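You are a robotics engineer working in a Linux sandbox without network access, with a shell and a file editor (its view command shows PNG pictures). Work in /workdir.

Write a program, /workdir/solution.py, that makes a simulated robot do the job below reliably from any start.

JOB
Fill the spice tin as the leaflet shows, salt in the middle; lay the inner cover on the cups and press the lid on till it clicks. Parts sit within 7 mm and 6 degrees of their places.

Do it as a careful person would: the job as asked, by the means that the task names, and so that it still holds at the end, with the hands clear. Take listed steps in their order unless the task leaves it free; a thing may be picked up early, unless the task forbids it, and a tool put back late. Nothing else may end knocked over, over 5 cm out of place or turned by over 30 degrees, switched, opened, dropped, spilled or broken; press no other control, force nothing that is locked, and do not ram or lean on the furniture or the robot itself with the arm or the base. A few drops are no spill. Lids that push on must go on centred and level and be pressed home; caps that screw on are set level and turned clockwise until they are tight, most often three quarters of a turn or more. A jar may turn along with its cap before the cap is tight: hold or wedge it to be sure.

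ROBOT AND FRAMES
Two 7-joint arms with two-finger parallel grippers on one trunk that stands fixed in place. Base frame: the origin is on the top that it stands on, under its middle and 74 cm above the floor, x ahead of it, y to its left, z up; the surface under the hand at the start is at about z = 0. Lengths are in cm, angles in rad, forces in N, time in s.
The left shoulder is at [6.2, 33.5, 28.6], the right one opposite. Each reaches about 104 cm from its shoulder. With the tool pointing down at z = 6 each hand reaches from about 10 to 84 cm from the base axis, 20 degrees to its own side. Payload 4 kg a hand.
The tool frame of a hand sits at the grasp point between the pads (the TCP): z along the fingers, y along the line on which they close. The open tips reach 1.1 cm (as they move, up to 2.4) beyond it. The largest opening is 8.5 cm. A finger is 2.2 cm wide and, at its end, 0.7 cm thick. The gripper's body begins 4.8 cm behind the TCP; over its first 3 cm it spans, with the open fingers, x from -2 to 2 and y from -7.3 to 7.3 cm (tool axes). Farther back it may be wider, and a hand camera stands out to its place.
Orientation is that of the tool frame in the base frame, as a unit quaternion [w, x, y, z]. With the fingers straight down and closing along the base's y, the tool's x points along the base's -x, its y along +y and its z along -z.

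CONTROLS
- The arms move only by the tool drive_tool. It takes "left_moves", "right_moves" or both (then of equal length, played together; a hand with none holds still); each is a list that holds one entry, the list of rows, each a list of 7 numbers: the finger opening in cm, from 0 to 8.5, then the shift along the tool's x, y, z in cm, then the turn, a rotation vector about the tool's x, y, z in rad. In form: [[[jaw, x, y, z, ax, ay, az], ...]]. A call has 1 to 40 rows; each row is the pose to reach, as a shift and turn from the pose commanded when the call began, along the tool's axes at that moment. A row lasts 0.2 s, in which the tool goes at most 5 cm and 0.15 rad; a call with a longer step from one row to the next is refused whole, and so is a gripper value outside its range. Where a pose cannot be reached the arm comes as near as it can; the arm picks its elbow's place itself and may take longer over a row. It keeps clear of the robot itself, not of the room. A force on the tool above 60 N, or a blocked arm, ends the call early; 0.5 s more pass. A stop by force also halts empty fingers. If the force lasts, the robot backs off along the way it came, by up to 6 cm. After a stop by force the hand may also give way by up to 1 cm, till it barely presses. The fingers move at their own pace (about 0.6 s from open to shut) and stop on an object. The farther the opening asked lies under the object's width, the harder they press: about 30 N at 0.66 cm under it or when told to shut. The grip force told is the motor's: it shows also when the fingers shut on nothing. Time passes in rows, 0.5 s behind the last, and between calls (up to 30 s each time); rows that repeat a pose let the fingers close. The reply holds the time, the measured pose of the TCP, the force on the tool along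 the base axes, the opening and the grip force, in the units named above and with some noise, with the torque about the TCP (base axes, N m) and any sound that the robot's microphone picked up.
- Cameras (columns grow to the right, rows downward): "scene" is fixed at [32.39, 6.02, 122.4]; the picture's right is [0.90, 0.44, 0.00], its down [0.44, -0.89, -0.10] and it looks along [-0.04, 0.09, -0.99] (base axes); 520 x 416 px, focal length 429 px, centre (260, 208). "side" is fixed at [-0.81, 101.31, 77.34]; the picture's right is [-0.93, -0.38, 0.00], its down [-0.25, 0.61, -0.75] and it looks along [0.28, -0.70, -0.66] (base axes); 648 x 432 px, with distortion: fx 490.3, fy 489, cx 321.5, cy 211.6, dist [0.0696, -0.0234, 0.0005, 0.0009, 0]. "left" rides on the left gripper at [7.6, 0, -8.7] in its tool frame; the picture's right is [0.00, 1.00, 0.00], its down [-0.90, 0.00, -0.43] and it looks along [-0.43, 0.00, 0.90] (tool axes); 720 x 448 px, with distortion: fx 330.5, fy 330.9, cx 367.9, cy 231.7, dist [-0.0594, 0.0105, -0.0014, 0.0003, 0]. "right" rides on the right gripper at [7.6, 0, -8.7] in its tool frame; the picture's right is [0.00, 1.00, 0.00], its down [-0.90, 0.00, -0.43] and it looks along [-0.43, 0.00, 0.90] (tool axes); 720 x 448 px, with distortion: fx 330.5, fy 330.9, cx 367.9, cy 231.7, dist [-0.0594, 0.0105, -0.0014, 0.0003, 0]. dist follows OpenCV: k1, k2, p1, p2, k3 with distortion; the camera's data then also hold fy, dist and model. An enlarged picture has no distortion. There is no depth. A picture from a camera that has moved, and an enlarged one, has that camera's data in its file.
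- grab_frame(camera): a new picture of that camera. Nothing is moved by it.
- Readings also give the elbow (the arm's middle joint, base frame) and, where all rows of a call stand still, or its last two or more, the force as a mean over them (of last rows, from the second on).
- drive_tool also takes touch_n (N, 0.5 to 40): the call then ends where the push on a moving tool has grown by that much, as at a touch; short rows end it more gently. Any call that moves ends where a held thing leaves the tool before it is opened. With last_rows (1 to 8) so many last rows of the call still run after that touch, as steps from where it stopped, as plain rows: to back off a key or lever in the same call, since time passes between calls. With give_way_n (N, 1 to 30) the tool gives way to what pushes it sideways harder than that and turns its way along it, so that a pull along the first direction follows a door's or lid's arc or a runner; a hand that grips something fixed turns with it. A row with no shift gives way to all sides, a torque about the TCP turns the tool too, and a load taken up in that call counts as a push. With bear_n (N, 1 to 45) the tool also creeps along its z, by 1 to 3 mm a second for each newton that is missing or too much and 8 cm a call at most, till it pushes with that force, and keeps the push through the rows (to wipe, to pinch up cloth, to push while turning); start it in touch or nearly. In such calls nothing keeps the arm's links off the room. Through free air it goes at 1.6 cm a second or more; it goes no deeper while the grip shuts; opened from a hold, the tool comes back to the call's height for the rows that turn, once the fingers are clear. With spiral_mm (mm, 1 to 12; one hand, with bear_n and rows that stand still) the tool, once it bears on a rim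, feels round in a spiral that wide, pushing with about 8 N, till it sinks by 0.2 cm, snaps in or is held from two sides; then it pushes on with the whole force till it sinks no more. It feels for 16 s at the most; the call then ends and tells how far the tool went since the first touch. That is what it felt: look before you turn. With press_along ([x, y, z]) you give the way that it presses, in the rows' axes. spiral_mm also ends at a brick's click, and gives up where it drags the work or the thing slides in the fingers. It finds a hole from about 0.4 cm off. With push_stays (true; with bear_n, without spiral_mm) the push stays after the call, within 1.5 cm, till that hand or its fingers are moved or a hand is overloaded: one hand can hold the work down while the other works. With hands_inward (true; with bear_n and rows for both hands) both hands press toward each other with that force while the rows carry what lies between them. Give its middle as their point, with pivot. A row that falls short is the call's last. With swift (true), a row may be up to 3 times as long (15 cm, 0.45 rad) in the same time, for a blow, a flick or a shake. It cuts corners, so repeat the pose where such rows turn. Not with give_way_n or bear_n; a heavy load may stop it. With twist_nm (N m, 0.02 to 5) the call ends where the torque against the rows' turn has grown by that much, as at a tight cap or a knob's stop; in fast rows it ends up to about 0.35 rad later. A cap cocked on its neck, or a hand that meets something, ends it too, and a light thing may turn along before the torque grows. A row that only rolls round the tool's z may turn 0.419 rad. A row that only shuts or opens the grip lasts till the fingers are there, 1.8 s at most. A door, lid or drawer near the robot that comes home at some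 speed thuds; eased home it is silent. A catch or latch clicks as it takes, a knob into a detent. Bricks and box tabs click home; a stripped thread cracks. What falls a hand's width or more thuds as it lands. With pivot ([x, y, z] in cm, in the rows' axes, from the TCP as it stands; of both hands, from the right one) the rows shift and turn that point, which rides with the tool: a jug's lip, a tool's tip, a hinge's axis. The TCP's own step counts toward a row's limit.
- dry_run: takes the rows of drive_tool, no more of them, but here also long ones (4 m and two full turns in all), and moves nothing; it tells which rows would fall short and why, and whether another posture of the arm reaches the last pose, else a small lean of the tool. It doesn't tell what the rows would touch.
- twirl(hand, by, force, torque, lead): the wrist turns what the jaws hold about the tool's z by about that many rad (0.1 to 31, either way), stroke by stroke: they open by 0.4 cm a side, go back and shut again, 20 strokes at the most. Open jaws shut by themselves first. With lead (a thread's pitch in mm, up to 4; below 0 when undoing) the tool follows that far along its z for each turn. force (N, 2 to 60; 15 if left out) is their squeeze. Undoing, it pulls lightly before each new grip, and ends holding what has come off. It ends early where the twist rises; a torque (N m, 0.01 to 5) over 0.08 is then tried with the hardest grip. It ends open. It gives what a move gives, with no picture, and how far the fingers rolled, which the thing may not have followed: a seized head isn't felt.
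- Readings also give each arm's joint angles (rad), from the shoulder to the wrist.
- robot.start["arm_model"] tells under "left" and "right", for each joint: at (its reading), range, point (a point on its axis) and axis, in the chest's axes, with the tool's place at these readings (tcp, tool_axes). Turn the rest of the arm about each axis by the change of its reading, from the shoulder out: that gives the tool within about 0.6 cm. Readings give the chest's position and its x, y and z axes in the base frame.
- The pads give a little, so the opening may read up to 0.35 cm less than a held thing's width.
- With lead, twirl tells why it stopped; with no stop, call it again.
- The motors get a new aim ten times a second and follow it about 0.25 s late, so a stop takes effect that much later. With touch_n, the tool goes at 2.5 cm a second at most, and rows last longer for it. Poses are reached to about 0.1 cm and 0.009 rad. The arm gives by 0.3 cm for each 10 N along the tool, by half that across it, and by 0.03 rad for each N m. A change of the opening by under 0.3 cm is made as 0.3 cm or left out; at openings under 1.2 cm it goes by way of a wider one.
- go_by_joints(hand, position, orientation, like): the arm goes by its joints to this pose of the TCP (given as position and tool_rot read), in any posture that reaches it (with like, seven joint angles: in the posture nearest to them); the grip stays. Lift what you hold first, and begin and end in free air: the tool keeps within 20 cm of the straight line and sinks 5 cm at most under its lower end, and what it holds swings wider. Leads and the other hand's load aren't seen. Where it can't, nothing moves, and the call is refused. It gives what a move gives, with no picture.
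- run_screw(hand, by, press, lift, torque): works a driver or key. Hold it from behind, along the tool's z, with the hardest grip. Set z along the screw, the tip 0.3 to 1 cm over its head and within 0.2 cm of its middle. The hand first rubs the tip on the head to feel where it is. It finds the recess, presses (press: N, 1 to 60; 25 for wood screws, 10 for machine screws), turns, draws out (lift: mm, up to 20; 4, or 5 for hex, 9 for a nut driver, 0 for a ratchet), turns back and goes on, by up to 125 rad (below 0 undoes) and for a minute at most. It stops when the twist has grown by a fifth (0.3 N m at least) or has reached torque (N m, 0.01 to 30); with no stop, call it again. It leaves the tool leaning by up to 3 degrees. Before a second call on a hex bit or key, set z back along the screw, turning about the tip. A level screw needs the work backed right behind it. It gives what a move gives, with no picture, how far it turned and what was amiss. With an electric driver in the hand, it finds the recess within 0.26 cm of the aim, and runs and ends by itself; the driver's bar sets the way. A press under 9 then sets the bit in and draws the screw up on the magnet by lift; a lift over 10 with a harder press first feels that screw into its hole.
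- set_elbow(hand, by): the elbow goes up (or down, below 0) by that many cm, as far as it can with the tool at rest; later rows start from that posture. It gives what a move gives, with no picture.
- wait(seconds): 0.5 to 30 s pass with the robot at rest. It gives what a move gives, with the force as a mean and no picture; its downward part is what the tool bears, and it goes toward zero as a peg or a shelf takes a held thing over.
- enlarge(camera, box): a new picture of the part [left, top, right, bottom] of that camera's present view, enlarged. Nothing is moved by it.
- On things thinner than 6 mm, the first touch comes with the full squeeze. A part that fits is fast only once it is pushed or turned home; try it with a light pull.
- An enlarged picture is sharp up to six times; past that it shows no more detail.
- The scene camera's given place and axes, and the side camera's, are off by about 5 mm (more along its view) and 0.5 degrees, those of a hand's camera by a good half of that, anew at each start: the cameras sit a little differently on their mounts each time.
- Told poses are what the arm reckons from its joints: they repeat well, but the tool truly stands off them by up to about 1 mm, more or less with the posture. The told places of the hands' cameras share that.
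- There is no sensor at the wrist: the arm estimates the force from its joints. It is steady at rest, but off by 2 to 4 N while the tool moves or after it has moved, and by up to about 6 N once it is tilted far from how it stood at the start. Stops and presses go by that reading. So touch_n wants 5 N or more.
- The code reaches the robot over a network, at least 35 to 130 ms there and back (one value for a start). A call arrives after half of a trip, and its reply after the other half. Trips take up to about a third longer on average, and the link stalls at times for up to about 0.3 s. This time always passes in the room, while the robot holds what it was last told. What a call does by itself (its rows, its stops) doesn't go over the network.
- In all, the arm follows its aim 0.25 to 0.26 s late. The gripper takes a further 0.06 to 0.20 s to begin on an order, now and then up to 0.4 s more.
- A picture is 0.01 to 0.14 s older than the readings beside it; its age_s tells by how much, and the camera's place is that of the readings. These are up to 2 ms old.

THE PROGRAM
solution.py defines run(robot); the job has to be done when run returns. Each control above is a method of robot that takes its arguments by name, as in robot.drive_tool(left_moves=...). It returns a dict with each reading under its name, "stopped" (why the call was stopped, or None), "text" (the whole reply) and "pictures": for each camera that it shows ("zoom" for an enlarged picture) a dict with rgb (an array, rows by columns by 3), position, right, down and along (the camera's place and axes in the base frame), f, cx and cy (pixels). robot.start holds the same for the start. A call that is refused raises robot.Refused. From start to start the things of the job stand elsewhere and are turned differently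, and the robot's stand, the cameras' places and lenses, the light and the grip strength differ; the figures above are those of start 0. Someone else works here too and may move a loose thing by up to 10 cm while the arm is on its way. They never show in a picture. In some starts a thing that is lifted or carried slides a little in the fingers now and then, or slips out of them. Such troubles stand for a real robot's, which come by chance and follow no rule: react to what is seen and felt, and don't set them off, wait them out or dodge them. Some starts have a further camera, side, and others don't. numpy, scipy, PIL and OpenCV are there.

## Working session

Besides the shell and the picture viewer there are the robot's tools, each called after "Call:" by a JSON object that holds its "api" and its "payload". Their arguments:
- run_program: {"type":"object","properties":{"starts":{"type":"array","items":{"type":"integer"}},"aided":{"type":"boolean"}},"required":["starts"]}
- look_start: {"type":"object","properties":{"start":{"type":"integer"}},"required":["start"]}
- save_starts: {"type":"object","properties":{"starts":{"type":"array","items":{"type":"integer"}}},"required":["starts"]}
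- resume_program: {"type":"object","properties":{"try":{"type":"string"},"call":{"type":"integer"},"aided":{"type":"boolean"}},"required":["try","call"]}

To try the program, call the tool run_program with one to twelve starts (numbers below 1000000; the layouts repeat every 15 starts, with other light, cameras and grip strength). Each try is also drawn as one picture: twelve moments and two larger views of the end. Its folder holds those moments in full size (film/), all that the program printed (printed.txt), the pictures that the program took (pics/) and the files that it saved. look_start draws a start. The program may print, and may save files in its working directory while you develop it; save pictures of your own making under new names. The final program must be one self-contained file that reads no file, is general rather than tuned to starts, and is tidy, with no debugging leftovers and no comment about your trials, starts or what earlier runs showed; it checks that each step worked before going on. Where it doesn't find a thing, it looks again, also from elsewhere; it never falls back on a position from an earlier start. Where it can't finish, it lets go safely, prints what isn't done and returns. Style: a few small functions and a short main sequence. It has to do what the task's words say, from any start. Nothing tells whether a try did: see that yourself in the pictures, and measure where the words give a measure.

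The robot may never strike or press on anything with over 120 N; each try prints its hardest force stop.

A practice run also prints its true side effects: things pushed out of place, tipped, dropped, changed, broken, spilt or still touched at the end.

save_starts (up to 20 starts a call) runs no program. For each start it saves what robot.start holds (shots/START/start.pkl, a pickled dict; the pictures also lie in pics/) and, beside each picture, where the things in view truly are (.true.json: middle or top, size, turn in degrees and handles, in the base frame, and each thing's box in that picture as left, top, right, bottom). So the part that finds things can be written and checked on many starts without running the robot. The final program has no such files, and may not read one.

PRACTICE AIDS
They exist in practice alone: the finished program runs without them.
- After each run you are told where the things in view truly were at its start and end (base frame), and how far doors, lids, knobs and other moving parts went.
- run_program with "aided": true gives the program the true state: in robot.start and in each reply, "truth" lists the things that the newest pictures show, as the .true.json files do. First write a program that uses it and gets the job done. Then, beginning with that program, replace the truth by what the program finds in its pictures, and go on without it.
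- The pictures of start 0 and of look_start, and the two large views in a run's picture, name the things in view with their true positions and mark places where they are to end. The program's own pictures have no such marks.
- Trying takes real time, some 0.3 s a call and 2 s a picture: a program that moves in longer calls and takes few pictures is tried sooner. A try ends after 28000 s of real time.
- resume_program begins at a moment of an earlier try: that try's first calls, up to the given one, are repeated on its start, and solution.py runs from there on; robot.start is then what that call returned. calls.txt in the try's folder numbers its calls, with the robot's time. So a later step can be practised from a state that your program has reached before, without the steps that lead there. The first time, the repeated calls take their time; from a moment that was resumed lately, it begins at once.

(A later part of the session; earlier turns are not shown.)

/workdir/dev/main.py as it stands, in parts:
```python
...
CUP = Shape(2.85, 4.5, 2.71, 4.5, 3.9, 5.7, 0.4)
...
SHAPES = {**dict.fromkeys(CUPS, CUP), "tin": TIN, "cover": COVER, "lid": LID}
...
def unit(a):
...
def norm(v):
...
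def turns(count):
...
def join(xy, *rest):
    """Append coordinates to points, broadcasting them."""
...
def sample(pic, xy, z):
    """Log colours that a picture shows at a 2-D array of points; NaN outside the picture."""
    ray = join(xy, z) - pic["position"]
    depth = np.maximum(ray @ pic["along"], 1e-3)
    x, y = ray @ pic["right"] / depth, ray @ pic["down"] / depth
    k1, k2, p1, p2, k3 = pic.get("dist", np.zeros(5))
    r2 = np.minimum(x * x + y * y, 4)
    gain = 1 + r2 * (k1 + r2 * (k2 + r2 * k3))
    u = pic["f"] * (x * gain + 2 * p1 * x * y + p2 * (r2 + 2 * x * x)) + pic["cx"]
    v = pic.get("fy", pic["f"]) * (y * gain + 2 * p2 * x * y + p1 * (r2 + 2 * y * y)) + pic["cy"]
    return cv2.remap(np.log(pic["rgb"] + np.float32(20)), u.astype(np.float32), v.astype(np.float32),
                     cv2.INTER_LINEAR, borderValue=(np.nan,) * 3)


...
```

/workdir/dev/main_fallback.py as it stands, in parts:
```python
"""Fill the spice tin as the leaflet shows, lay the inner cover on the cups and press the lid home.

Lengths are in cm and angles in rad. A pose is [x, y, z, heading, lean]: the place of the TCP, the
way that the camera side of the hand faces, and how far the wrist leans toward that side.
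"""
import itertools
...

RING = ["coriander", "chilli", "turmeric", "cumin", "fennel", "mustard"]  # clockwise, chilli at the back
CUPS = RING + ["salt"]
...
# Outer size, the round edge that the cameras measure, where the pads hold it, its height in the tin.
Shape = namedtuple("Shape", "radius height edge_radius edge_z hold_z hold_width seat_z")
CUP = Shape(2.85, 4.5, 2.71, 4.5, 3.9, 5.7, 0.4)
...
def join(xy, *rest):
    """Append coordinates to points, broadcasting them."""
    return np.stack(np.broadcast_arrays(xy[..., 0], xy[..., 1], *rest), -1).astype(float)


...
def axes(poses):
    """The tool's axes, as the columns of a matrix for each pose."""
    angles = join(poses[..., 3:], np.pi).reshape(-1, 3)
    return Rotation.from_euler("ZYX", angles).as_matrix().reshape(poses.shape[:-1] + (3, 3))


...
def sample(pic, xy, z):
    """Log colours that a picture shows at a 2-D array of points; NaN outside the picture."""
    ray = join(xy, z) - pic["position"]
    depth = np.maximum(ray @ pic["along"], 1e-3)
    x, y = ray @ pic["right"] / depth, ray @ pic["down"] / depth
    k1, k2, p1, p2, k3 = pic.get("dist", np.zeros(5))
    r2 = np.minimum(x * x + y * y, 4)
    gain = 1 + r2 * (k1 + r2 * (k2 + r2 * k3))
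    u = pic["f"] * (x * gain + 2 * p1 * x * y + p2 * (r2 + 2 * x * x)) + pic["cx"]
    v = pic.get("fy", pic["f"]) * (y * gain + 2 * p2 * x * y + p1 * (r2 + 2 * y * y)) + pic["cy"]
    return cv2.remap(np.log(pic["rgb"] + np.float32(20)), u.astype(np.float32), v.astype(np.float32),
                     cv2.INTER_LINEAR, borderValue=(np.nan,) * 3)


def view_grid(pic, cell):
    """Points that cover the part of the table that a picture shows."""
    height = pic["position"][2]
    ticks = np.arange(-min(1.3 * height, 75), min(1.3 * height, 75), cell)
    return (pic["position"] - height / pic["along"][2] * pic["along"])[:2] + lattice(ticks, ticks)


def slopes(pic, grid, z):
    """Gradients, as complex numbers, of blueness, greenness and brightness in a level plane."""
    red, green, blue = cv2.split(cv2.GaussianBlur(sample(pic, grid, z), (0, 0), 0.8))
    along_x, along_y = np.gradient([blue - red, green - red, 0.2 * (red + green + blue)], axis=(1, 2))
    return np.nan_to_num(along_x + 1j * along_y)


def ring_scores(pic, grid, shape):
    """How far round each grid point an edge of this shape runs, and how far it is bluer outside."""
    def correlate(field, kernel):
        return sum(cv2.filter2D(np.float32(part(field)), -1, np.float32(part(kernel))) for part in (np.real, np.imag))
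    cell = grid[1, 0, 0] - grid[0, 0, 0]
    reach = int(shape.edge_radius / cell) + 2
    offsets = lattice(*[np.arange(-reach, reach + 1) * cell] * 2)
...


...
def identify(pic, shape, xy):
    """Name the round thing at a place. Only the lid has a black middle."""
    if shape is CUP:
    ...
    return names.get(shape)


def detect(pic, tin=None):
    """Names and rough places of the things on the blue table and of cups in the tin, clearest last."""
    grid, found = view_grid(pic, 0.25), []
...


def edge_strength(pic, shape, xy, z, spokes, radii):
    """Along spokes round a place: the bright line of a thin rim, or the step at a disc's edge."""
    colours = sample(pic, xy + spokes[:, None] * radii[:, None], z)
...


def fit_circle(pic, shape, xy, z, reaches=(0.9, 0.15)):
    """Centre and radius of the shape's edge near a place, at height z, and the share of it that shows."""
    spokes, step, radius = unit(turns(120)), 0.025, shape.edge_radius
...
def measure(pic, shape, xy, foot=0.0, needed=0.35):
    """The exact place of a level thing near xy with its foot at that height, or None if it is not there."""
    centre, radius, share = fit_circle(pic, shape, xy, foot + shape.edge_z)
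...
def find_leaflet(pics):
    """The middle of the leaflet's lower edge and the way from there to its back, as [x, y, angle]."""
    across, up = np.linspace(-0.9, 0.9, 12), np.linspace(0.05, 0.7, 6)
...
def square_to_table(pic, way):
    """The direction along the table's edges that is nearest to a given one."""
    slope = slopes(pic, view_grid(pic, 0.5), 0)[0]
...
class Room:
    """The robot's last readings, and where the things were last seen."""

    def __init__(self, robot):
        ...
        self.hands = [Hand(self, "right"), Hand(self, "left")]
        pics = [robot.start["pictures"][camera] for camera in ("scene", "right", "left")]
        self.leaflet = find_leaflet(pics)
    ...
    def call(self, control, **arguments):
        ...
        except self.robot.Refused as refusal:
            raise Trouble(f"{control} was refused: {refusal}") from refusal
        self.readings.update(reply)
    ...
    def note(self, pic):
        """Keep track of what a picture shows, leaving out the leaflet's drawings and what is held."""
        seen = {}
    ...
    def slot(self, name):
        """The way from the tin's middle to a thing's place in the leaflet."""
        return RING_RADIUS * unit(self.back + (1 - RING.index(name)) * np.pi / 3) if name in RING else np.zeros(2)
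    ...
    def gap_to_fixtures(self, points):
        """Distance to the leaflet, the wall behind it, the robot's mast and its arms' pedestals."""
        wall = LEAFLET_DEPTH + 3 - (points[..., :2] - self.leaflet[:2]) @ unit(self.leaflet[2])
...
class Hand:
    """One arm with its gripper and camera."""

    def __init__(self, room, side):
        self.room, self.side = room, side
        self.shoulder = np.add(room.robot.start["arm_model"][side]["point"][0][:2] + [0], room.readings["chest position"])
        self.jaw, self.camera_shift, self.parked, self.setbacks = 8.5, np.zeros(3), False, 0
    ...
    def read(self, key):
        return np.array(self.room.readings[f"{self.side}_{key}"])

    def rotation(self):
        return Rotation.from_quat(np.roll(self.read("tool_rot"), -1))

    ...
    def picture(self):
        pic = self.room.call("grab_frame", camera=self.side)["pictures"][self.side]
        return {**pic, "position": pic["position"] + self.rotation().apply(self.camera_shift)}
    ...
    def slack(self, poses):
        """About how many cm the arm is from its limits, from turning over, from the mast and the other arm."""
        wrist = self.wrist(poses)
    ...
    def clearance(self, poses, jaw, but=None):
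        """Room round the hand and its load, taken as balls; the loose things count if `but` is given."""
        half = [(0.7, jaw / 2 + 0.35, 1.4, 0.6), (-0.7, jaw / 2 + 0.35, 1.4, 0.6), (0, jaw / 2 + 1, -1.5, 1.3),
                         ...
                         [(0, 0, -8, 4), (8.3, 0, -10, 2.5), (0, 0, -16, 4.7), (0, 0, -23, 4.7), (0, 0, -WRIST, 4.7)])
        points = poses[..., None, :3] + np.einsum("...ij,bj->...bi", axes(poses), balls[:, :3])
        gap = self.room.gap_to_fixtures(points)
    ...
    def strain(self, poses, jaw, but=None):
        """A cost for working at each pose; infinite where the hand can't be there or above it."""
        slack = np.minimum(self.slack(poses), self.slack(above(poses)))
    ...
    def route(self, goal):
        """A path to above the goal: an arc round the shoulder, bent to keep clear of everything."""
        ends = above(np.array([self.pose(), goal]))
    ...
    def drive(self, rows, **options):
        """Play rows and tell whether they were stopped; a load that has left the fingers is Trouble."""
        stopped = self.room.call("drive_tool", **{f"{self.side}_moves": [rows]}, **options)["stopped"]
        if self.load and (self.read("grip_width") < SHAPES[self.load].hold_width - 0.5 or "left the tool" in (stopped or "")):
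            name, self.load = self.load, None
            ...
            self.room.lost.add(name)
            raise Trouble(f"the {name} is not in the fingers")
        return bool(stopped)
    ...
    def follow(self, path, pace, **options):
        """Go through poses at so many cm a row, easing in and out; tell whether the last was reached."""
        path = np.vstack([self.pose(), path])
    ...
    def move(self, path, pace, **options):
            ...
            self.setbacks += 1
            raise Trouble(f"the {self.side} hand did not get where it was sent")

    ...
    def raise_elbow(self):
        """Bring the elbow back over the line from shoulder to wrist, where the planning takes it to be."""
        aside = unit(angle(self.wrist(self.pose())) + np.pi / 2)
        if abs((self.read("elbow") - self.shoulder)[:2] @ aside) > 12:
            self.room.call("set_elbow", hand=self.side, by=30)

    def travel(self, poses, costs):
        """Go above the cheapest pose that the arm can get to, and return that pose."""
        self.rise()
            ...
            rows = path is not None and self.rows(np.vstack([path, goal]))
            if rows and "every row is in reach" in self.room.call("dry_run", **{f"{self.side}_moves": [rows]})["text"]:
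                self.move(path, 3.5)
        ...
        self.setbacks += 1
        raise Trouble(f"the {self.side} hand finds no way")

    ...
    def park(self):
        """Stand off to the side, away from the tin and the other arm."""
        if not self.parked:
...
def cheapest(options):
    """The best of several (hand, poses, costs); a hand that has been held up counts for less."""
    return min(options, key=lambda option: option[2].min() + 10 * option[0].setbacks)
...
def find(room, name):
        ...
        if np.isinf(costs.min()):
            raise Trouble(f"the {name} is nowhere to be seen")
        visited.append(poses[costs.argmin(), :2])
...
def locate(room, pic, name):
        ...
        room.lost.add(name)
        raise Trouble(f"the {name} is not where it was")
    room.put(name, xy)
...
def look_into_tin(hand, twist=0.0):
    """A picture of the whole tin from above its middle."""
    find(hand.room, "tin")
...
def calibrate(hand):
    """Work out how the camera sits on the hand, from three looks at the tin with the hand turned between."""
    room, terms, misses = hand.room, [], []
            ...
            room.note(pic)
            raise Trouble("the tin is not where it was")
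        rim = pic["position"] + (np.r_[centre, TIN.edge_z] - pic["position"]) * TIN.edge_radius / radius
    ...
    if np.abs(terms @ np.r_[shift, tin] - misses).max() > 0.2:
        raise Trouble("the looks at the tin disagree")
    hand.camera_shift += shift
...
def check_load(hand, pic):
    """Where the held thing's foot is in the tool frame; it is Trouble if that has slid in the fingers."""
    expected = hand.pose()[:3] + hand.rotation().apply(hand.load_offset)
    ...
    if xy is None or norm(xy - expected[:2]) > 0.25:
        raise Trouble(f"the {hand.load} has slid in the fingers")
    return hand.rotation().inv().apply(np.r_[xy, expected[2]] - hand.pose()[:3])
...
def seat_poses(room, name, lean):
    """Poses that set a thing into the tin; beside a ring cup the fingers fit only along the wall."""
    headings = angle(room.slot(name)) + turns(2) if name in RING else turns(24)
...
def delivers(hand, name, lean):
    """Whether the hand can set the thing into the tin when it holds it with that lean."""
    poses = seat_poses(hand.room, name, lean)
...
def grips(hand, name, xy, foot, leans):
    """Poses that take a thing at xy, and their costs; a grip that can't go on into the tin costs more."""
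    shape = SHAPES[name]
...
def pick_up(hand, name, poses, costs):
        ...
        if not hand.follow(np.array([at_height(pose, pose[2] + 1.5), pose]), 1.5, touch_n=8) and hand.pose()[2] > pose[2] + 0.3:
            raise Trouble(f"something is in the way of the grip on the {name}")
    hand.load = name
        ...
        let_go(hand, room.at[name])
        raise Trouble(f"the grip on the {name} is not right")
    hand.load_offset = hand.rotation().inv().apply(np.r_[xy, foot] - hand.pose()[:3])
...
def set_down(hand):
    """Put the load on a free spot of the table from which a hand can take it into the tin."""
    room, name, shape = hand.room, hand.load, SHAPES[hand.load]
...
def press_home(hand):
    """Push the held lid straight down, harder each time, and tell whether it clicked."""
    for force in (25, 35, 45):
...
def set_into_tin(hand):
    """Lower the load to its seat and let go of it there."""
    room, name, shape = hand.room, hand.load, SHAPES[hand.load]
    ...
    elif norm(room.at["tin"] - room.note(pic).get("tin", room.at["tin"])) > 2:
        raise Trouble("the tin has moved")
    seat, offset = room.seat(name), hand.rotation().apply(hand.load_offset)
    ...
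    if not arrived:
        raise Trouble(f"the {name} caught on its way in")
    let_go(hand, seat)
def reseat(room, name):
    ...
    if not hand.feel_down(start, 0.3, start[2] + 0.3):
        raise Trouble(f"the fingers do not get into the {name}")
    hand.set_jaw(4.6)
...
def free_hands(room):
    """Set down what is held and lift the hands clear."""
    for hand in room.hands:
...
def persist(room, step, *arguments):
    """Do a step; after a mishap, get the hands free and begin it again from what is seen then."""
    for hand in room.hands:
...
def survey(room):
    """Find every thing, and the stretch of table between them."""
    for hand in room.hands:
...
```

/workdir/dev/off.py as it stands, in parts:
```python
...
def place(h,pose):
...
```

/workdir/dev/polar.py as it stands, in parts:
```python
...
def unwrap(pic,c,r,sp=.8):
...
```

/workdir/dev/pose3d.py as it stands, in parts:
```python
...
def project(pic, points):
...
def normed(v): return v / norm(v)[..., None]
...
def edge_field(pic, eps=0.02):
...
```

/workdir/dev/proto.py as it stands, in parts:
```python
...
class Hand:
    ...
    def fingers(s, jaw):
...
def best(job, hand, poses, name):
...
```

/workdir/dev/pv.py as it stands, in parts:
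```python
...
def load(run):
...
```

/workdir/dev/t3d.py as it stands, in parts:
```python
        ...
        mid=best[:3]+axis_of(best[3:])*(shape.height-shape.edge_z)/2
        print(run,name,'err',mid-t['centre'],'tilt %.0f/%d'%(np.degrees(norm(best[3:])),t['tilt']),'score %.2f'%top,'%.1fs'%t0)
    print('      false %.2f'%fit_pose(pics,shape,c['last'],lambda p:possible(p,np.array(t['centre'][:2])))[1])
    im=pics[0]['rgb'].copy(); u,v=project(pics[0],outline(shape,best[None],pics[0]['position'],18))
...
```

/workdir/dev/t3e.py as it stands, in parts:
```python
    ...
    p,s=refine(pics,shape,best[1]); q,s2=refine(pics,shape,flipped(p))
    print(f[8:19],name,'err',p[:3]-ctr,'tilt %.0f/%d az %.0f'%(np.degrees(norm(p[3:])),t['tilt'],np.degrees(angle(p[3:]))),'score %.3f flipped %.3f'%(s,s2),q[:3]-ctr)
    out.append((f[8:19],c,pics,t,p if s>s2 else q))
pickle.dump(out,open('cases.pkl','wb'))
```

```bash
cd /workdir/dev; cat > t3f.py <<'E'
import sys,pickle,time,glob
from main import *
from pose3d import project, normed, edge_field
np.set_printoptions(suppress=True,precision=2,linewidth=170)
R=np.random.default_rng()
def facing(pic, poses):
    axis, view = poses[..., 3:], pic["position"] - poses[..., :3]
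    side = normed(np.cross(axis, view))
    return np.stack([side, np.cross(side, axis), axis * np.sign((axis * view).sum(-1, keepdims=True))], -2)
def outline(pic, shape, poses, count):
    top, arc = shape.edge_z / 2, np.linspace(0, np.pi, count)
    flank = join(np.array([shape.radius, 0]), np.linspace(top, -top, 2 + int(count * top / shape.radius))[1:-1])
    path = np.vstack([join(shape.edge_radius * unit(turns(2 * count)), top), flank, join(shape.radius * unit(arc), -top), -flank])
    return project(pic, poses[..., None, :3] + path @ facing(pic, poses))
def fit(pics, shape, xy, known, ex=None, mask=7):
    fields=[edge_field(p) for p in pics]
    for pic,f in zip(pics,fields):
        for s,pose in known:
            u,v=outline(pic,s,pose,30)
            cv2.polylines(f,[np.c_[u,v][:60].clip(-3e3,3e3).astype(np.int32)],True,(0,0),mask)
    n=30000
    axis=normed(R.normal(size=(n,3))*([1,1,1] if shape is CUP else [.35,.35,0])+([0,0,0] if shape is CUP else [0,0,1]))
    def rest(axis): return shape.edge_z/2*np.abs(axis[:,2])+shape.radius*norm(axis[:,:2])
    poses=np.c_[xy+R.uniform(-13,13,(n,2)),rest(axis)+R.uniform(-6,8,n).clip(0),axis]
    for blur in (0.6,0.45,0.3,0.2,0.14,0.1,0.07,0.05):
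        poses[:,3:]=normed(poses[:,3:]); poses=poses[poses[:,2]>rest(poses[:,3:])-0.4]
        if ex is not None: poses=poses[norm(poses[:,:2]-ex)>5]
        score=0
        for pic,f in zip(pics,fields):
            u,v=outline(pic,shape,poses,10 if blur>0.15 else 18)
            way=np.exp(2j*np.arctan2(np.gradient(v,axis=1),np.gradient(u,axis=1)))
            seen=cv2.remap(cv2.GaussianBlur(f,(0,0),13*blur),u,v,cv2.INTER_LINEAR)
            score+=(seen[...,0]*way.real+seen[...,1]*way.imag).mean(1)/len(pics)
        ranked=poses[np.argsort(-score)]
        keep=ranked[np.sort(np.unique(ranked[:,:3]//(2*blur),axis=0,return_index=True)[1])[:int(1200*blur)]]
        poses=(keep+blur*np.linspace(0,1.2,30)[:,None,None]*R.normal(size=(30,len(keep),6))*np.repeat([1,1/shape.radius],3)).reshape(-1,6)
    return ranked[0],score.max()
for run,c,pics,t,_ in pickle.load(open('cases.pkl','rb')):
    name=c['name']; shape=SHAPES[name]
    known=[(SHAPES[o],np.r_[xy,SHAPES[o].edge_z/2+(SHAPES[o].seat_z if o!='tin' and norm(xy-c['at']['tin'])<8 else 0),0,0,1]) for o,xy in c['at'].items() if o!=name]
    for k in range(2):
        t0=time.time(); best,top=fit(pics,shape,c['last'],known); t0=time.time()-t0
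        ax=best[3:]*np.sign(best[5]); mid=best[:3]+ax*(shape.height-shape.edge_z)/2
        print(run,name,'last %.1f'%norm(c['last']-t['centre'][:2]),'err',mid-t['centre'],'tilt %.0f/%d'%(np.degrees(np.arccos(ax[2])),t['tilt']),'score %.2f'%top,'%.1fs'%t0)
    print('      false %.2f'%fit(pics,shape,c['last'],known,np.array(t['centre'][:2]))[1])
E
python t3f.py
```

```text
023_start30 lid last 1.6 err [0.29 0.16 0.  ] tilt 6/7 score 0.63 3.4s
023_start30 lid last 1.6 err [ 0.21 -0.02 -0.07] tilt 7/7 score 0.61 2.7s
      false 0.34
023_start32 turmeric last 12.1 err [-0.02  0.08 -0.12] tilt 88/90 score 0.57 3.9s
023_start32 turmeric last 12.1 err [-0.22 -0.07  0.12] tilt 81/90 score 0.46 4.4s
      false 0.39
023_start33 chilli last 3.8 err [ 0.02 -0.19  0.04] tilt 43/44 score 0.70 4.1s
023_start33 chilli last 3.8 err [-0.01 -0.2  -0.03] tilt 43/44 score 0.70 4.4s
      false 0.50
023_start34 cover last 0.7 err [-0.05  0.28  0.12] tilt 10/14 score 0.56 2.9s
023_start34 cover last 0.7 err [-0.05  0.23  0.17] tilt 11/14 score 0.55 3.2s
      false 0.30
023_start36 lid last 10.8 err [ 0.02 -0.05 -0.09] tilt 27/27 score 0.59 3.2s
023_start36 lid last 10.8 err [ 0.01 -0.06 -0.09] tilt 27/27 score 0.59 3.0s
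      false 0.34
023_start37 cover last 6.3 err [ 0.04 -0.06  0.06] tilt 0/0 score 0.76 3.7s
023_start37 cover last 6.3 err [ 0.01 -0.01 -0.13] tilt 1/0 score 0.76 3.6s
      false 0.40
023_start38 cumin last 4.2 err [ 0.04  0.2  -0.34] tilt 86/90 score 0.55 4.2s
023_start38 cumin last 4.2 err [ 0.08  0.38 -0.32] tilt 16/90 score 0.45 4.2s
      false 0.34
023_start39 chilli last 9.8 err [20.94 19.81  2.58] tilt 42/90 score 0.53 4.6s
023_start39 chilli last 9.8 err [20.73 19.86  2.98] tilt 63/90 score 0.54 4.6s
      false 0.50
023_start42 turmeric last 4.2 err [-0.11  0.04  0.09] tilt 60/60 score 0.63 4.3s
023_start42 turmeric last 4.2 err [-0.11  0.07 -0.05] tilt 60/60 score 0.63 4.5s
      false 0.35
023_start43 cover last 3.2 err [ 0.08 -0.06 -0.13] tilt 2/0 score 0.77 3.6s
023_start43 cover last 3.2 err [ 0.06 -0.06 -0.12] tilt 2/0 score 0.77 3.5s
      false 0.37
```

```bash
cd /workdir/dev; cat > t3g.py <<'E'
import sys,pickle,time,glob
exec(open('t3f.py').read().split('def fit(')[0])
def fit(pics, shape, xy, known, ex=None, cell=2, B=(0.5,0.4,0.3,0.22,0.16,0.11,0.08,0.05), K=1000):
    fields=[edge_field(p) for p in pics]
    n=30000
    tilt=R.uniform(0,2.4 if shape is CUP else 0.9,n).clip(0,np.pi/2)
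    axis=join(np.sin(tilt)[:,None]*unit(R.uniform(0,2*np.pi,n)),np.cos(tilt))
    def rest(axis): return shape.edge_z/2*np.abs(axis[:,2])+shape.radius*norm(axis[:,:2])
    poses=np.c_[xy+R.uniform(-13,13,(n,2)),rest(axis)+R.uniform(-8,8,n).clip(0),axis]
    scale=np.repeat([1,1/shape.radius],3)
    for blur in B:
        poses[:,3:]=normed(poses[:,3:]); poses=poses[(poses[:,2]>rest(poses[:,3:])-0.4)]
        for s,k in known:
            if (s is CUP)==(shape is CUP): poses=poses[norm(poses[:,:3]+[0,0,shape.edge_z/2]-k[:3]-[0,0,s.edge_z/2])>(4.5 if s is CUP else 0.9)]
        if ex is not None: poses=poses[norm(poses[:,:2]-ex)>5]
        score=0
        for pic,f in zip(pics,fields):
            u,v=outline(pic,shape,poses,10 if blur>0.15 else 18)
            way=np.exp(2j*np.arctan2(np.gradient(v,axis=1),np.gradient(u,axis=1)))
            seen=cv2.remap(cv2.GaussianBlur(f,(0,0),13*blur),u,v,cv2.INTER_LINEAR)
            score+=(seen[...,0]*way.real+seen[...,1]*way.imag).mean(1)/len(pics)
        ranked=poses[np.argsort(-score)]
        keep=(ranked[np.sort(np.unique(ranked//(cell*blur*scale),axis=0,return_index=True)[1])] if cell else ranked)[:int(K*2*blur)]
        poses=(keep+blur*np.linspace(0,1.2,30)[:,None,None]*R.normal(size=(30,len(keep),6))*scale).reshape(-1,6)
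    return ranked[0],score.max()
V=eval(sys.argv[1])
for run,c,pics,t,_ in pickle.load(open('cases.pkl','rb')):
    if run[-2:] not in sys.argv[2:]: continue
    name=c['name']; shape=SHAPES[name]
    known=[(SHAPES[o],np.r_[xy,SHAPES[o].edge_z/2+(SHAPES[o].seat_z if o!='tin' and norm(xy-c['at']['tin'])<8 else 0),0,0,1]) for o,xy in c['at'].items() if o!=name]
    for kw in V:
        out=[]; t0=time.time()
        for k in range(5):
            best,top=fit(pics,shape,c['last'],known,**kw)
            ax=best[3:]*np.sign(best[5]); mid=best[:3]+ax*(shape.height-shape.edge_z)/2
            out.append('%.1f/%.0f/%.2f'%(norm(mid-t['centre']),abs(np.degrees(np.arccos(ax[2]))-t['tilt']),top))
        print(run,name,kw,*out,'%.1fs'%((time.time()-t0)/5),'false %.2f'%fit(pics,shape,c['last'],known,np.array(t['centre'][:2]),**kw)[1],flush=True)
E
export OMP_NUM_THREADS=1 OPENBLAS_NUM_THREADS=1; python t3g.py "[dict(cell=0),dict(cell=4)]" 32 38 39 36 > a.txt & python t3g.py "[dict(cell=8),dict(cell=4,B=(0.35,0.3,0.25,0.2,0.15,0.11,0.08,0.05),K=1400)]" 32 38 39 36 > b.txt; wait; cat a.txt b.txt | sort
```

```text
023_start32 turmeric {'cell': 0} 0.2/2/0.58 0.2/2/0.58 0.2/2/0.58 0.2/2/0.58 0.2/2/0.57 4.9s false 0.42
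023_start32 turmeric {'cell': 4, 'B': (0.35, 0.3, 0.25, 0.2, 0.15, 0.11, 0.08, 0.05), 'K': 1400} 0.2/2/0.57 0.2/1/0.57 0.2/2/0.58 0.2/1/0.58 0.3/2/0.58 5.9s false 0.42
023_start32 turmeric {'cell': 4} 0.2/2/0.57 0.3/2/0.57 0.2/2/0.57 0.2/2/0.58 0.3/2/0.57 5.1s false 0.42
023_start32 turmeric {'cell': 8} 0.3/2/0.57 0.3/2/0.57 0.3/2/0.57 0.3/2/0.57 0.2/2/0.57 5.8s false 0.42
023_start36 lid {'cell': 0} 13.1/17/0.62 13.1/17/0.62 13.1/17/0.62 13.1/17/0.62 13.1/17/0.62 3.7s false 0.62
023_start36 lid {'cell': 4, 'B': (0.35, 0.3, 0.25, 0.2, 0.15, 0.11, 0.08, 0.05), 'K': 1400} 0.0/0/0.69 0.0/0/0.70 0.1/0/0.69 0.1/0/0.70 13.1/20/0.61 5.2s false 0.62
023_start36 lid {'cell': 4} 0.1/0/0.68 0.0/0/0.69 0.1/0/0.69 0.0/0/0.69 0.1/1/0.65 4.3s false 0.62
023_start36 lid {'cell': 8} 0.1/0/0.68 0.1/0/0.69 0.1/0/0.66 0.1/0/0.68 0.0/0/0.69 4.5s false 0.60
023_start38 cumin {'cell': 0} 0.4/3/0.59 0.4/3/0.59 0.4/3/0.59 0.4/2/0.59 0.4/3/0.59 5.3s false 0.44
023_start38 cumin {'cell': 4, 'B': (0.35, 0.3, 0.25, 0.2, 0.15, 0.11, 0.08, 0.05), 'K': 1400} 0.4/3/0.59 0.5/3/0.59 0.4/2/0.59 0.4/3/0.59 0.4/3/0.59 7.0s false 0.42
023_start38 cumin {'cell': 4} 0.4/2/0.59 0.4/3/0.59 0.4/2/0.58 0.4/2/0.59 0.4/2/0.58 6.2s false 0.43
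023_start38 cumin {'cell': 8} 0.4/2/0.58 0.4/2/0.57 0.5/2/0.58 0.5/68/0.43 11.8/56/0.42 5.7s false 0.42
023_start39 chilli {'cell': 0} 0.2/6/0.59 0.2/6/0.59 0.2/6/0.59 0.2/6/0.59 0.2/6/0.59 5.8s false 0.54
023_start39 chilli {'cell': 4, 'B': (0.35, 0.3, 0.25, 0.2, 0.15, 0.11, 0.08, 0.05), 'K': 1400} 0.3/3/0.58 0.1/6/0.58 0.3/4/0.58 0.2/6/0.58 0.2/6/0.58 8.3s false 0.50
023_start39 chilli {'cell': 4} 0.3/3/0.58 0.1/7/0.59 0.2/5/0.57 0.3/3/0.57 0.1/6/0.58 7.1s false 0.51
023_start39 chilli {'cell': 8} 28.4/64/0.48 28.7/22/0.49 28.8/30/0.47 0.1/5/0.56 0.2/2/0.57 5.8s false 0.56
```

```bash
cd /workdir/dev; cat > main.py <<'E'
"""Fill the spice tin as the leaflet shows, lay the inner cover on the cups and press the lid home.

Lengths are in cm and angles in rad. A pose of a hand is [x, y, z, heading, lean]: the place of the
TCP, the way that the camera side of the hand faces, and how far the wrist leans toward that side.
"""
import itertools
from collections import namedtuple
from contextlib import suppress

import cv2
import numpy as np
from scipy.ndimage import gaussian_filter1d, maximum_filter1d
from scipy.optimize import least_squares
from scipy.spatial.transform import Rotation

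RING = ["coriander", "chilli", "turmeric", "cumin", "fennel", "mustard"]  # clockwise, chilli at the back
CUPS = RING + ["salt"]
PARTS = CUPS + ["cover", "lid"]
COLOURS = {"coriander": (153, 131, 90), "chilli": (117, 49, 43), "turmeric": (178, 126, 52),
           "cumin": (107, 71, 50), "fennel": (91, 112, 55), "mustard": (42, 39, 37), "salt": (183, 180, 170)}

# Outer size, the round edge that the cameras measure, where the pads hold it, its height in the tin.
Shape = namedtuple("Shape", "radius height edge_radius edge_z hold_z hold_width seat_z")
CUP = Shape(2.85, 4.5, 2.71, 4.5, 3.9, 5.7, 0.4)
TIN = Shape(9.15, 7.4, 8.99, 7.4, None, None, None)
COVER = Shape(8.7, 1.9, 8.65, 0.35, 1.4, 1.85, 4.9)
LID = Shape(9.6, 3.8, 9.25, 1.6, 3.0, 2.75, 6.35)
SHAPES = {**dict.fromkeys(CUPS, CUP), "tin": TIN, "cover": COVER, "lid": LID}
LEAFLET_HALF_WIDTH, LEAFLET_DEPTH, LEAFLET_HEIGHT = 21.0, 19.3, 26.5

RING_RADIUS = 6.0
CRUISE, LOOK, PARK = 14.5, 17.0, 20.0  # heights of the TCP; at CRUISE a load clears the tin's rim
CUP_RELEASE = 7.1  # height of the TCP at which the finger tips are just above the other cups' rims
PAD, TIPS, WRIST = 1.4, 2.35, 31.0  # from the TCP on to the pads' hold and the shut tips, and back to the wrist
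UPPER_ARM, FOREARM = 42.0, 31.4
LEANS = np.array([0, 0.2, 0.35, 0.5, 0.6, -0.2, -0.35])
UP = np.array([0, 0, 1])
ATTEMPTS = 16
RANDOM = np.random.default_rng()


class Trouble(Exception):
    """A step did not work out, but may at another attempt."""


class Hopeless(Exception):
    """The job can't be finished."""


# ---------------------------------------------------------------- geometry

def unit(a):
    return np.stack([np.cos(a), np.sin(a)], -1)


def angle(v):
    return np.arctan2(v[..., 1], v[..., 0])


def norm(v):
    return np.linalg.norm(v, axis=-1)


def direction(v):
    return v / (norm(v)[..., None] + 1e-12)


def wrap(a):
    return (a + np.pi) % (2 * np.pi) - np.pi


def turns(count):
    return np.arange(count) * 2 * np.pi / count


def lattice(*ticks):
    return np.stack(np.meshgrid(*ticks, indexing="ij"), -1)


def combinations(*ticks):
    return lattice(*ticks).reshape(-1, len(ticks))


def join(xy, *rest):
    """Append coordinates to points, broadcasting them."""
    return np.stack(np.broadcast_arrays(xy[..., 0], xy[..., 1], *rest), -1).astype(float)


def shortfall(value, wanted):
    return np.maximum(wanted - value, 0)


def axes(poses):
    """The tool's axes, as the columns of a matrix for each pose."""
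    angles = join(poses[..., 3:], np.pi).reshape(-1, 3)
    return Rotation.from_euler("ZYX", angles).as_matrix().reshape(poses.shape[:-1] + (3, 3))


def at_height(poses, z):
    return join(poses, z, poses[..., 3], poses[..., 4])


def above(poses):
    return at_height(poses, np.maximum(poses[..., 2], CRUISE))


def holding(xy, z, heading, lean):
    """Poses that have the pads' hold at xy and z."""
    return join(xy + PAD * np.sin(lean)[..., None] * unit(heading), z + PAD * np.cos(lean), heading, lean)


def gap_to_cylinder(points, xy, radius, top, hollow=False):
    out = norm(points[..., :2] - xy) - radius
    return np.hypot(out if hollow else np.maximum(out, 0), np.maximum(points[..., 2] - top, 0))


# ---------------------------------------------------------------- vision: things that stand level

def project(pic, points):
    """The columns and rows at which a picture shows points."""
    ray = points - pic["position"]
    depth = np.maximum(ray @ pic["along"], 1e-3)
    x, y = ray @ pic["right"] / depth, ray @ pic["down"] / depth
    k1, k2, p1, p2, k3 = pic.get("dist", np.zeros(5))
    r2 = np.minimum(x * x + y * y, 4)
    gain = 1 + r2 * (k1 + r2 * (k2 + r2 * k3))
    u = pic["f"] * (x * gain + 2 * p1 * x * y + p2 * (r2 + 2 * x * x)) + pic["cx"]
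    v = pic.get("fy", pic["f"]) * (y * gain + 2 * p2 * x * y + p1 * (r2 + 2 * y * y)) + pic["cy"]
    return u.astype(np.float32), v.astype(np.float32)


def log_colours(rgb):
    return np.log(np.float32(rgb) + 20)


def sample(pic, points):
    """Log colours that a picture shows at a 2-D array of points; NaN outside the picture."""
    return cv2.remap(log_colours(pic["rgb"]), *project(pic, points), cv2.INTER_LINEAR, borderValue=(np.nan,) * 3)


def facing(pic, points, axis):
    """Frames round an axis, as rows: across the line of sight, away from the camera, along the axis toward it."""
    view = pic["position"] - points
    side = direction(np.cross(axis, view))
    return np.stack([side, np.cross(axis, side), axis * np.sign((axis * view).sum(-1, keepdims=True))], -2)


def view_grid(pic, cell):
    """Points that cover the part of the table that a picture shows."""
    height = pic["position"][2]
    ticks = np.arange(-min(1.3 * height, 75), min(1.3 * height, 75), cell)
    return (pic["position"] - height / pic["along"][2] * pic["along"])[:2] + lattice(ticks, ticks)


def slopes(pic, grid, z):
    """Gradients, as complex numbers, of blueness, greenness and brightness in a level plane."""
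    red, green, blue = cv2.split(cv2.GaussianBlur(sample(pic, join(grid, z)), (0, 0), 0.8))
    along_x, along_y = np.gradient([blue - red, green - red, 0.2 * (red + green + blue)], axis=(1, 2))
    return np.nan_to_num(along_x + 1j * along_y)


def ring_scores(pic, grid, shape):
    """How far round each grid point an edge of this shape runs, and how far it is bluer outside."""
    def correlate(field, kernel):
        return sum(cv2.filter2D(np.float32(part(field)), -1, np.float32(part(kernel))) for part in (np.real, np.imag))
    cell = grid[1, 0, 0] - grid[0, 0, 0]
    reach = int(shape.edge_radius / cell) + 2
    offsets = lattice(*[np.arange(-reach, reach + 1) * cell] * 2)
    ring = np.maximum(1.2 * cell - np.abs(norm(offsets) - shape.edge_radius), 0)
    ring, outward = ring / ring.sum(), np.exp(1j * angle(offsets))
    slope = slopes(pic, grid, shape.edge_z)
    roundness = correlate((slope ** 2).sum(0) / ((np.abs(slope) ** 2).sum(0) + 0.04 ** 2), ring * outward ** 2)
    return roundness, correlate(slope[0] / np.hypot(np.abs(slope[0]), 0.06), ring * outward)


def spice_at(pic, mouth, axis=UP):
    """The spice whose colour shows in a cup's mouth, or None."""
    def tone(colour):
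        return np.r_[np.diff(colour), 0.25 * np.mean(colour)]
    disc = np.linspace(0.5, 2.1, 5)[:, None, None] * unit(turns(24))
    colours = sample(pic, mouth + disc @ facing(pic, mouth, axis)[:2]).reshape(-1, 3)
    seen = tone(colours[np.argsort(colours.sum(1))][40:108].mean(0))
    misfit = {name: norm(seen - tone(log_colours(colour))) for name, colour in COLOURS.items()}
    name = min(misfit, key=misfit.get)
    return name if misfit[name] < 0.25 else None


def identify(pic, shape, xy):
    """Name the round thing at a place. Only the lid has a black middle."""
    if shape is CUP:
        return spice_at(pic, join(xy, CUP.edge_z))
    rings = join(xy + [[[0.6]], [[4.5]]] * unit(turns(24)), shape.edge_z)
    middle, around = np.median(sample(pic, rings)[..., 1], axis=1)
    names = {LID: "lid"} if middle < min(around - 0.4, np.log(110)) else {TIN: "tin", COVER: "cover"}
    return names.get(shape)


def detect(pic, tin=None):
    """Names and rough places of the things on the blue table and of cups in the tin, clearest last."""
    grid, found = view_grid(pic, 0.25), []
    for shape, needed in ((CUP, 0.68), (TIN, 0.55), (COVER, 0.55), (LID, 0.55)):
        roundness, bluer = ring_scores(pic, grid, shape)
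        if shape is CUP and tin is not None:
            bluer[norm(grid - tin) < TIN.radius - CUP.radius + 0.5] = 1
        score = np.minimum(roundness, bluer)
        peaks = (score > needed) & (score == cv2.dilate(score, np.ones((25, 25))))
        found += [(s, identify(pic, shape, xy), xy) for s, xy in zip(score[peaks], grid[peaks])]
    return [(name, xy) for _, name, xy in sorted(found, key=lambda f: f[0]) if name]


def edge_strength(pic, shape, xy, z, spokes, radii):
    """Along spokes round a place: the bright line of a thin rim, or the step at a disc's edge."""
    colours = sample(pic, join(xy + spokes[:, None] * radii[:, None], z))
    blur = max(0.05, norm(np.r_[xy, z] - pic["position"]) / pic["f"]) / (radii[1] - radii[0])
    if shape in (CUP, TIN):
        strength = -blur ** 2 * gaussian_filter1d(colours.min(-1), blur, order=2, mode="nearest")
    else:
        strength = 0.4 * blur * norm(gaussian_filter1d(colours, blur, axis=1, order=1, mode="nearest"))
    return np.nan_to_num(strength)


def fit_circle(pic, shape, xy, z, reaches=(0.9, 0.15)):
    """Centre and radius of the shape's edge near a place, at height z, and the share of it that shows."""
    spokes, step, radius = unit(turns(120)), 0.025, shape.edge_radius
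    each = np.arange(len(spokes))
    for reach in reaches:
        radii = radius + np.arange(-2 * reach - 0.4, 2 * reach + 0.4, step)
        strength = edge_strength(pic, shape, xy, z, spokes, radii)
        votes = np.tanh(strength / 0.06)
        shifts = reach * combinations(*[np.linspace(-1, 1, 21)] * 2, np.linspace(-0.4, 0.4, 9))
        ahead = shifts[:, :2] @ spokes.T
        meets = ahead + np.sqrt((radius + shifts[:, 2:]) ** 2 - norm(shifts[:, :2])[:, None] ** 2 + ahead ** 2)
        widened = maximum_filter1d(votes, 1 + 2 * int(reach / 40 / step))
        best = widened[each, np.rint((meets - radii[0]) / step).astype(int)].sum(1).argmax()
        peak = np.where(np.abs(radii - meets[best, :, None]) < 0.1, strength, -np.inf).argmax(1)
        points, weights = xy + spokes * radii[peak, None], votes[each, peak].clip(0)
        xy, radius = xy + shifts[best, :2], radius + shifts[best, 2]
    fit = least_squares(lambda c: weights * (norm(points - c[:2]) - c[2]), np.r_[xy, radius],
                        loss="cauchy", f_scale=0.03).x
    return fit[:2], fit[2], np.mean(weights * (np.abs(norm(points - fit[:2]) - fit[2]) < 0.05))


def measure(pic, shape, xy, foot=0.0, needed=0.35):
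    """The exact place of a level thing near xy with its foot at that height, or None if it is not there."""
    centre, radius, share = fit_circle(pic, shape, xy, foot + shape.edge_z)
    return centre if share > needed and abs(radius - shape.edge_radius) < 0.2 else None


def find_leaflet(pics):
    """The middle of the leaflet's lower edge and the way from there to its back, as [x, y, angle]."""
    across, up = np.linspace(-0.9, 0.9, 12), np.linspace(0.05, 0.7, 6)
    border = np.array([(u, 0, 0, -1) for u in across] + [(side, v, side, 0) for side in (-1, 1) for v in up])
    slant = np.hypot(LEAFLET_DEPTH, LEAFLET_HEIGHT)

    def whiteness(pic, guesses, margin):
        u = border[:, :1] * LEAFLET_HALF_WIDTH + margin * border[:, 2:3]
        v = border[:, 1:2] + margin * border[:, 3:] / slant
        xy = guesses[:, None, :2] + u * unit(guesses[:, 2:] + np.pi / 2) + v * LEAFLET_DEPTH * unit(guesses[:, 2:])
        return sample(pic, join(xy, np.maximum(v[:, 0], 0) * LEAFLET_HEIGHT)).min(-1)

    polar = combinations(np.arange(-2, 2, 0.05), np.arange(21, 85, 3), np.arange(-1, 1.1, 0.17))
    guesses = join(polar[:, 1:2] * unit(polar[:, 0]), polar[:, 0] + polar[:, 2])
    steps = combinations(*[np.linspace(-1, 1, 5)] * 3) * [0.8, 0.8, 0.04]
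    for margin in (3, 1.6, 0.9, 0.6):
        contrast = [whiteness(pic, guesses, -margin) - whiteness(pic, guesses, margin) for pic in pics]
        best = guesses[np.argsort(-np.nansum(np.tanh(3 * np.array(contrast)), (0, 2)))[:100]]
        guesses = (best[:, None] + margin * steps).reshape(-1, 3)
    return best[0]


def square_to_table(pic, way):
    """The direction along the table's edges that is nearest to a given one."""
    slope = slopes(pic, view_grid(pic, 0.5), 0)[0]
    offsets = wrap(4 * (np.angle(slope) - way)) / 4
    votes, bounds = np.histogram(offsets, 180, (-np.pi / 4, np.pi / 4), weights=np.abs(slope) ** 2)
    votes = gaussian_filter1d(votes, 2, mode="wrap") * (np.abs(bounds[1:]) < 0.3)
    return way + bounds[votes.argmax():][:2].mean()


# ---------------------------------------------------------------- vision: things that have fallen
# A lie is [x, y, z, axis]: the point half way between a thing's foot and its edge, and its axis.

def edge_field(pic):
    """For each pixel, the doubled direction of the edge there, as long as that edge is clear."""
    down, right = np.gradient(cv2.GaussianBlur(log_colours(pic["rgb"]), (0, 0), 1), axis=(0, 1))
    slope = down - 1j * right
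    field = (slope ** 2).sum(-1) / ((np.abs(slope) ** 2).sum(-1) + 0.02 ** 2)
    return np.float32(np.dstack([field.real, field.imag]))


def outline_match(pic, field, shape, lies):
    """How well edges run along the near end, the flanks and the far end of a thing in each lie."""
    half = shape.edge_z / 2
    flank = join(np.array([shape.radius, 0]), np.linspace(half, -half, 2 + int(14 * half / shape.radius))[1:-1])
    near, far = join(shape.edge_radius * unit(turns(28)), half), join(shape.radius * unit(-turns(26)[:14]), -half)
    u, v = project(pic, lies[:, None, :3] + np.vstack([near, flank, far, -flank]) @ facing(pic, lies[:, :3], lies[:, 3:]))
    way = unit(2 * np.arctan2(np.gradient(v, axis=1), np.gradient(u, axis=1)))
    return (cv2.remap(field, u, v, cv2.INTER_LINEAR) * way).sum(-1).mean(1)


def fit_lie(pics, shape, xy, vacant):
    """The lie near xy that all pictures bear out best, of those that `vacant` allows, and how well."""
    def resting(axis):
        return shape.edge_z / 2 * np.abs(axis[:, 2]) + shape.radius * norm(axis[:, :2])
    count, fields, scale = 30000, [edge_field(pic) for pic in pics], np.repeat([1, 1 / shape.radius], 3)
    tilt = RANDOM.uniform(0, 2.4 if shape is CUP else 0.9, count).clip(0, np.pi / 2)
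    axis = join(np.sin(tilt)[:, None] * unit(RANDOM.uniform(0, 2 * np.pi, count)), np.cos(tilt))
    lies = np.c_[xy + RANDOM.uniform(-13, 13, (count, 2)), resting(axis) + RANDOM.uniform(-8, 8, count).clip(0), axis]
    for blur in (0.5, 0.4, 0.3, 0.22, 0.16, 0.11, 0.08, 0.05):
        lies[:, 3:] = direction(lies[:, 3:]) * np.copysign(1, lies[:, 5:])
        lies = lies[(lies[:, 2] > resting(lies[:, 3:]) - 0.4) & vacant(lies[:, :3])]
        score = np.mean([outline_match(pic, cv2.GaussianBlur(field, (0, 0), 13 * blur), shape, lies)
                         for pic, field in zip(pics, fields)], 0)
        ranked = lies[np.argsort(-score)]
        unlike = np.sort(np.unique(ranked // (4 * blur * scale), axis=0, return_index=True)[1])
        kept = ranked[unlike[:int(2000 * blur)], None]
        lies = kept + blur * scale * np.linspace(0, 1.2, 30)[:, None] * RANDOM.normal(size=(len(kept), 30, 6))
        lies = lies.reshape(-1, 6)
    return ranked[0], score.max()


def mouth_of(pics, name, lie):
    """The way that a fallen cup's mouth points, or None if its spice shows at neither end."""
    def views(axis):
        mouth = lie[:3] + CUP.edge_z / 2 * axis
        return sum(direction(pic["position"] - mouth) @ axis > 0.35 and spice_at(pic, mouth, axis) == name
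                   for pic in pics)
    axis = max((lie[3:], -lie[3:]), key=views)
    return axis if views(axis) else None


# ---------------------------------------------------------------- the room and the hands

class Room:
    """The robot's last readings, and where the things were last seen."""

    def __init__(self, robot):
        self.robot, self.readings = robot, dict(robot.start)
        self.hands = [Hand(self, "right"), Hand(self, "left")]
        pics = [robot.start["pictures"][camera] for camera in ("scene", "right", "left")]
        self.leaflet = find_leaflet(pics)
        self.back = square_to_table(pics[0], self.leaflet[2])
        self.at, self.lost, self.fallen, self.free_spots = {}, set(SHAPES), {}, None
        self.clicked = self.stirred = False
        for pic in pics:
            self.note(pic)

    def call(self, control, **arguments):
        try:
            reply = getattr(self.robot, control)(**arguments)
        except self.robot.Refused as refusal:
            raise Trouble(f"{control} was refused: {refusal}") from refusal
        self.readings.update(reply)
        return reply

    def overview(self):
        return self.note(self.call("grab_frame", camera="scene")["pictures"]["scene"])

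    def note(self, pic):
        """Keep track of what a picture shows, leaving out the leaflet's drawings and what is held."""
        seen = {}
        for name, xy in detect(pic, self.at.get("tin")):
            sight = np.linspace(pic["position"], np.r_[xy, SHAPES[name].edge_z], 60)
            if self.gap_to_leaflet(sight).min() > 0 and all(hand.load != name for hand in self.hands):
                seen[name] = xy
        for name in sorted(seen, key="tin".__ne__):
            if name not in self.at or (name not in self.lost and norm(seen[name] - self.at[name]) > 2):
                self.put(name, seen[name])
        return seen

    def put(self, name, xy):
        if name == "tin":
            for inside in filter(self.in_tin, self.at):
                self.at[inside] = self.at[inside] + xy - self.at["tin"]
        self.at[name] = xy
        self.lost.discard(name)

    def over_tin(self, xy):
        return "tin" in self.at and norm(xy - self.at["tin"]) < TIN.radius - 1

    def in_tin(self, name):
        return name != "tin" and self.over_tin(self.at[name])

    def in_place(self, name):
        error = norm(self.at[name] - self.at["tin"] - self.slot(name))
        return name not in self.lost and error < (0.35 if name in RING else 0.45)

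    def slot(self, name):
        """The way from the tin's middle to a thing's place in the leaflet."""
        return RING_RADIUS * unit(self.back + (1 - RING.index(name)) * np.pi / 3) if name in RING else np.zeros(2)

    def seat(self, name):
        """Where to set a thing into the tin; a cup gives way a little to the other cups."""
        spots = self.slot(name) + combinations(*[np.linspace(-0.4, 0.4, 33)] * 2)
        cost = norm(spots - self.slot(name)) ** 2 + 50 * shortfall(RING_RADIUS, norm(spots)) ** 2
        for other in filter(self.in_tin, CUPS if name in CUPS else []):
            if other != name:
                cost += 10 * shortfall(norm(self.at["tin"] + spots - self.at[other]), RING_RADIUS) ** 2
        return self.at["tin"] + spots[cost.argmin()]

    def vacant(self, name, middles):
        """Whether a fallen thing can have its middle there, so that no look-alike is taken for it."""
        shape, free = SHAPES[name], self.gap_to_leaflet(middles) > 2
        for other, xy in self.at.items():
            if other != name and other not in self.lost and (other in CUPS) == (name in CUPS):
                edge = np.r_[xy, SHAPES[other].edge_z + (SHAPES[other].seat_z if self.in_tin(other) else 0)]
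                free &= norm(middles + shape.edge_z / 2 * UP - edge) > (4.5 if shape is CUP else 0.9)
        return free

    def gap_to_leaflet(self, points):
        offset, z = points[..., :2] - self.leaflet[:2], points[..., 2]
        behind, aside = offset @ unit(self.leaflet[2]), offset @ unit(self.leaflet[2] + np.pi / 2)
        over_face = (z * LEAFLET_DEPTH - behind * LEAFLET_HEIGHT) / np.hypot(LEAFLET_DEPTH, LEAFLET_HEIGHT)
        return np.max([over_face, np.abs(aside) - LEAFLET_HALF_WIDTH, z - LEAFLET_HEIGHT], 0)

    def gap_to_fixtures(self, points):
        """Distance to the leaflet, the wall behind it, the robot's mast and its arms' pedestals."""
        wall = LEAFLET_DEPTH + 3 - (points[..., :2] - self.leaflet[:2]) @ unit(self.leaflet[2])
        posts = [((0, 0), 5, 10), ((-5, 0), 4, 11), ((0, 0), 3, 200)] + [(h.shoulder[:2], 5, 34) for h in self.hands]
        return np.min([wall, self.gap_to_leaflet(points)] + [gap_to_cylinder(points, *post) for post in posts], 0)

    def gap_to_things(self, points, but):
        return np.min([gap_to_cylinder(points, xy, *SHAPES[name][:2], hollow=name == "tin")
                       for name, xy in self.at.items() if name != but], 0)


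class Hand:
    """One arm with its gripper and camera."""

    def __init__(self, room, side):
        self.room, self.side = room, side
        first_joint = room.robot.start["arm_model"][side]["point"][0]
        self.shoulder = np.r_[first_joint[:2], 0] + room.readings["chest position"]
        self.jaw, self.camera_shift, self.parked, self.setbacks = 8.5, np.zeros(3), False, 0
        # What is held, where its foot is in the tool frame, and the pads' height and the lean that set it down.
        self.load = self.load_offset = self.load_rest = None

    def read(self, key):
        return np.array(self.room.readings[f"{self.side}_{key}"])

    def rotation(self):
        return Rotation.from_quat(np.roll(self.read("tool_rot"), -1))

    def pose(self):
        return np.r_[self.read("position"), self.rotation().as_euler("ZYX")[:2]]

    def other(self):
        return next(hand for hand in self.room.hands if hand is not self)

    def picture(self):
        pic = self.room.call("grab_frame", camera=self.side)["pictures"][self.side]
        return {**pic, "position": pic["position"] + self.rotation().apply(self.camera_shift)}

    def wrist(self, poses):
        return poses[..., :3] - WRIST * axes(poses)[..., 2] - self.shoulder

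    def twist(self, poses):
        return wrap(poses[..., 3] - angle(self.wrist(poses)))

    def slack(self, poses):
        """About how many cm the arm is from its limits, from turning over, from the mast and the other arm."""
        wrist = self.wrist(poses)
        span, out = norm(wrist), norm(wrist[..., :2])
        spread = np.arccos(np.clip((UPPER_ARM ** 2 + span ** 2 - FOREARM ** 2) / (2 * UPPER_ARM * span), -1, 1))
        nearest = np.clip(-wrist[..., :2] @ self.shoulder[:2] / out ** 2, 0, 1)[..., None] * wrist[..., :2]
        return np.min([span - 25.3, 72 - span,
                       10 * (2.75 - np.abs(self.twist(poses))), 10 * (2.7 - np.abs(angle(wrist))),
                       40 * (np.arctan2(out, wrist[..., 2]) - spread), norm(self.shoulder[:2] + nearest) - 8.5,
                       norm(wrist + self.shoulder - self.other().shoulder) - 16], 0)

    def clearance(self, poses, jaw, but=None):
        """Room round the hand and its load, taken as balls; the loose things count if `but` is given."""
        half = [(0.7, jaw / 2 + 0.35, 1.4, 0.6), (-0.7, jaw / 2 + 0.35, 1.4, 0.6), (0, jaw / 2 + 1, -1.5, 1.3),
                (0, 5.3, -5.5, 2.2), (5, 2.5, -17, 3)]
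        balls = np.array(half + [(x, -y, z, r) for x, y, z, r in half] +
                         [(0, 0, -8, 4), (8.3, 0, -10, 2.5), (0, 0, -16, 4.7), (0, 0, -23, 4.7), (0, 0, -WRIST, 4.7)])
        points = poses[..., None, :3] + np.einsum("...ij,bj->...bi", axes(poses), balls[:, :3])
        gap = np.where(points[..., 2] > balls[:, 3] + 0.3, self.room.gap_to_fixtures(points), 0)
        if but:
            gap = np.minimum(gap, self.room.gap_to_things(points, but))
        gap = (gap - balls[:, 3]).min(-1)
        if self.load:
            shape = SHAPES[self.load]
            edge = join(poses[..., None, :2] + shape.radius * unit(turns(12)), poses[..., 2:3] - shape.hold_z - PAD)
            gap = np.minimum(gap, self.room.gap_to_fixtures(edge).min(-1) - 0.5)
        return gap

    def strain(self, poses, jaw, but=None):
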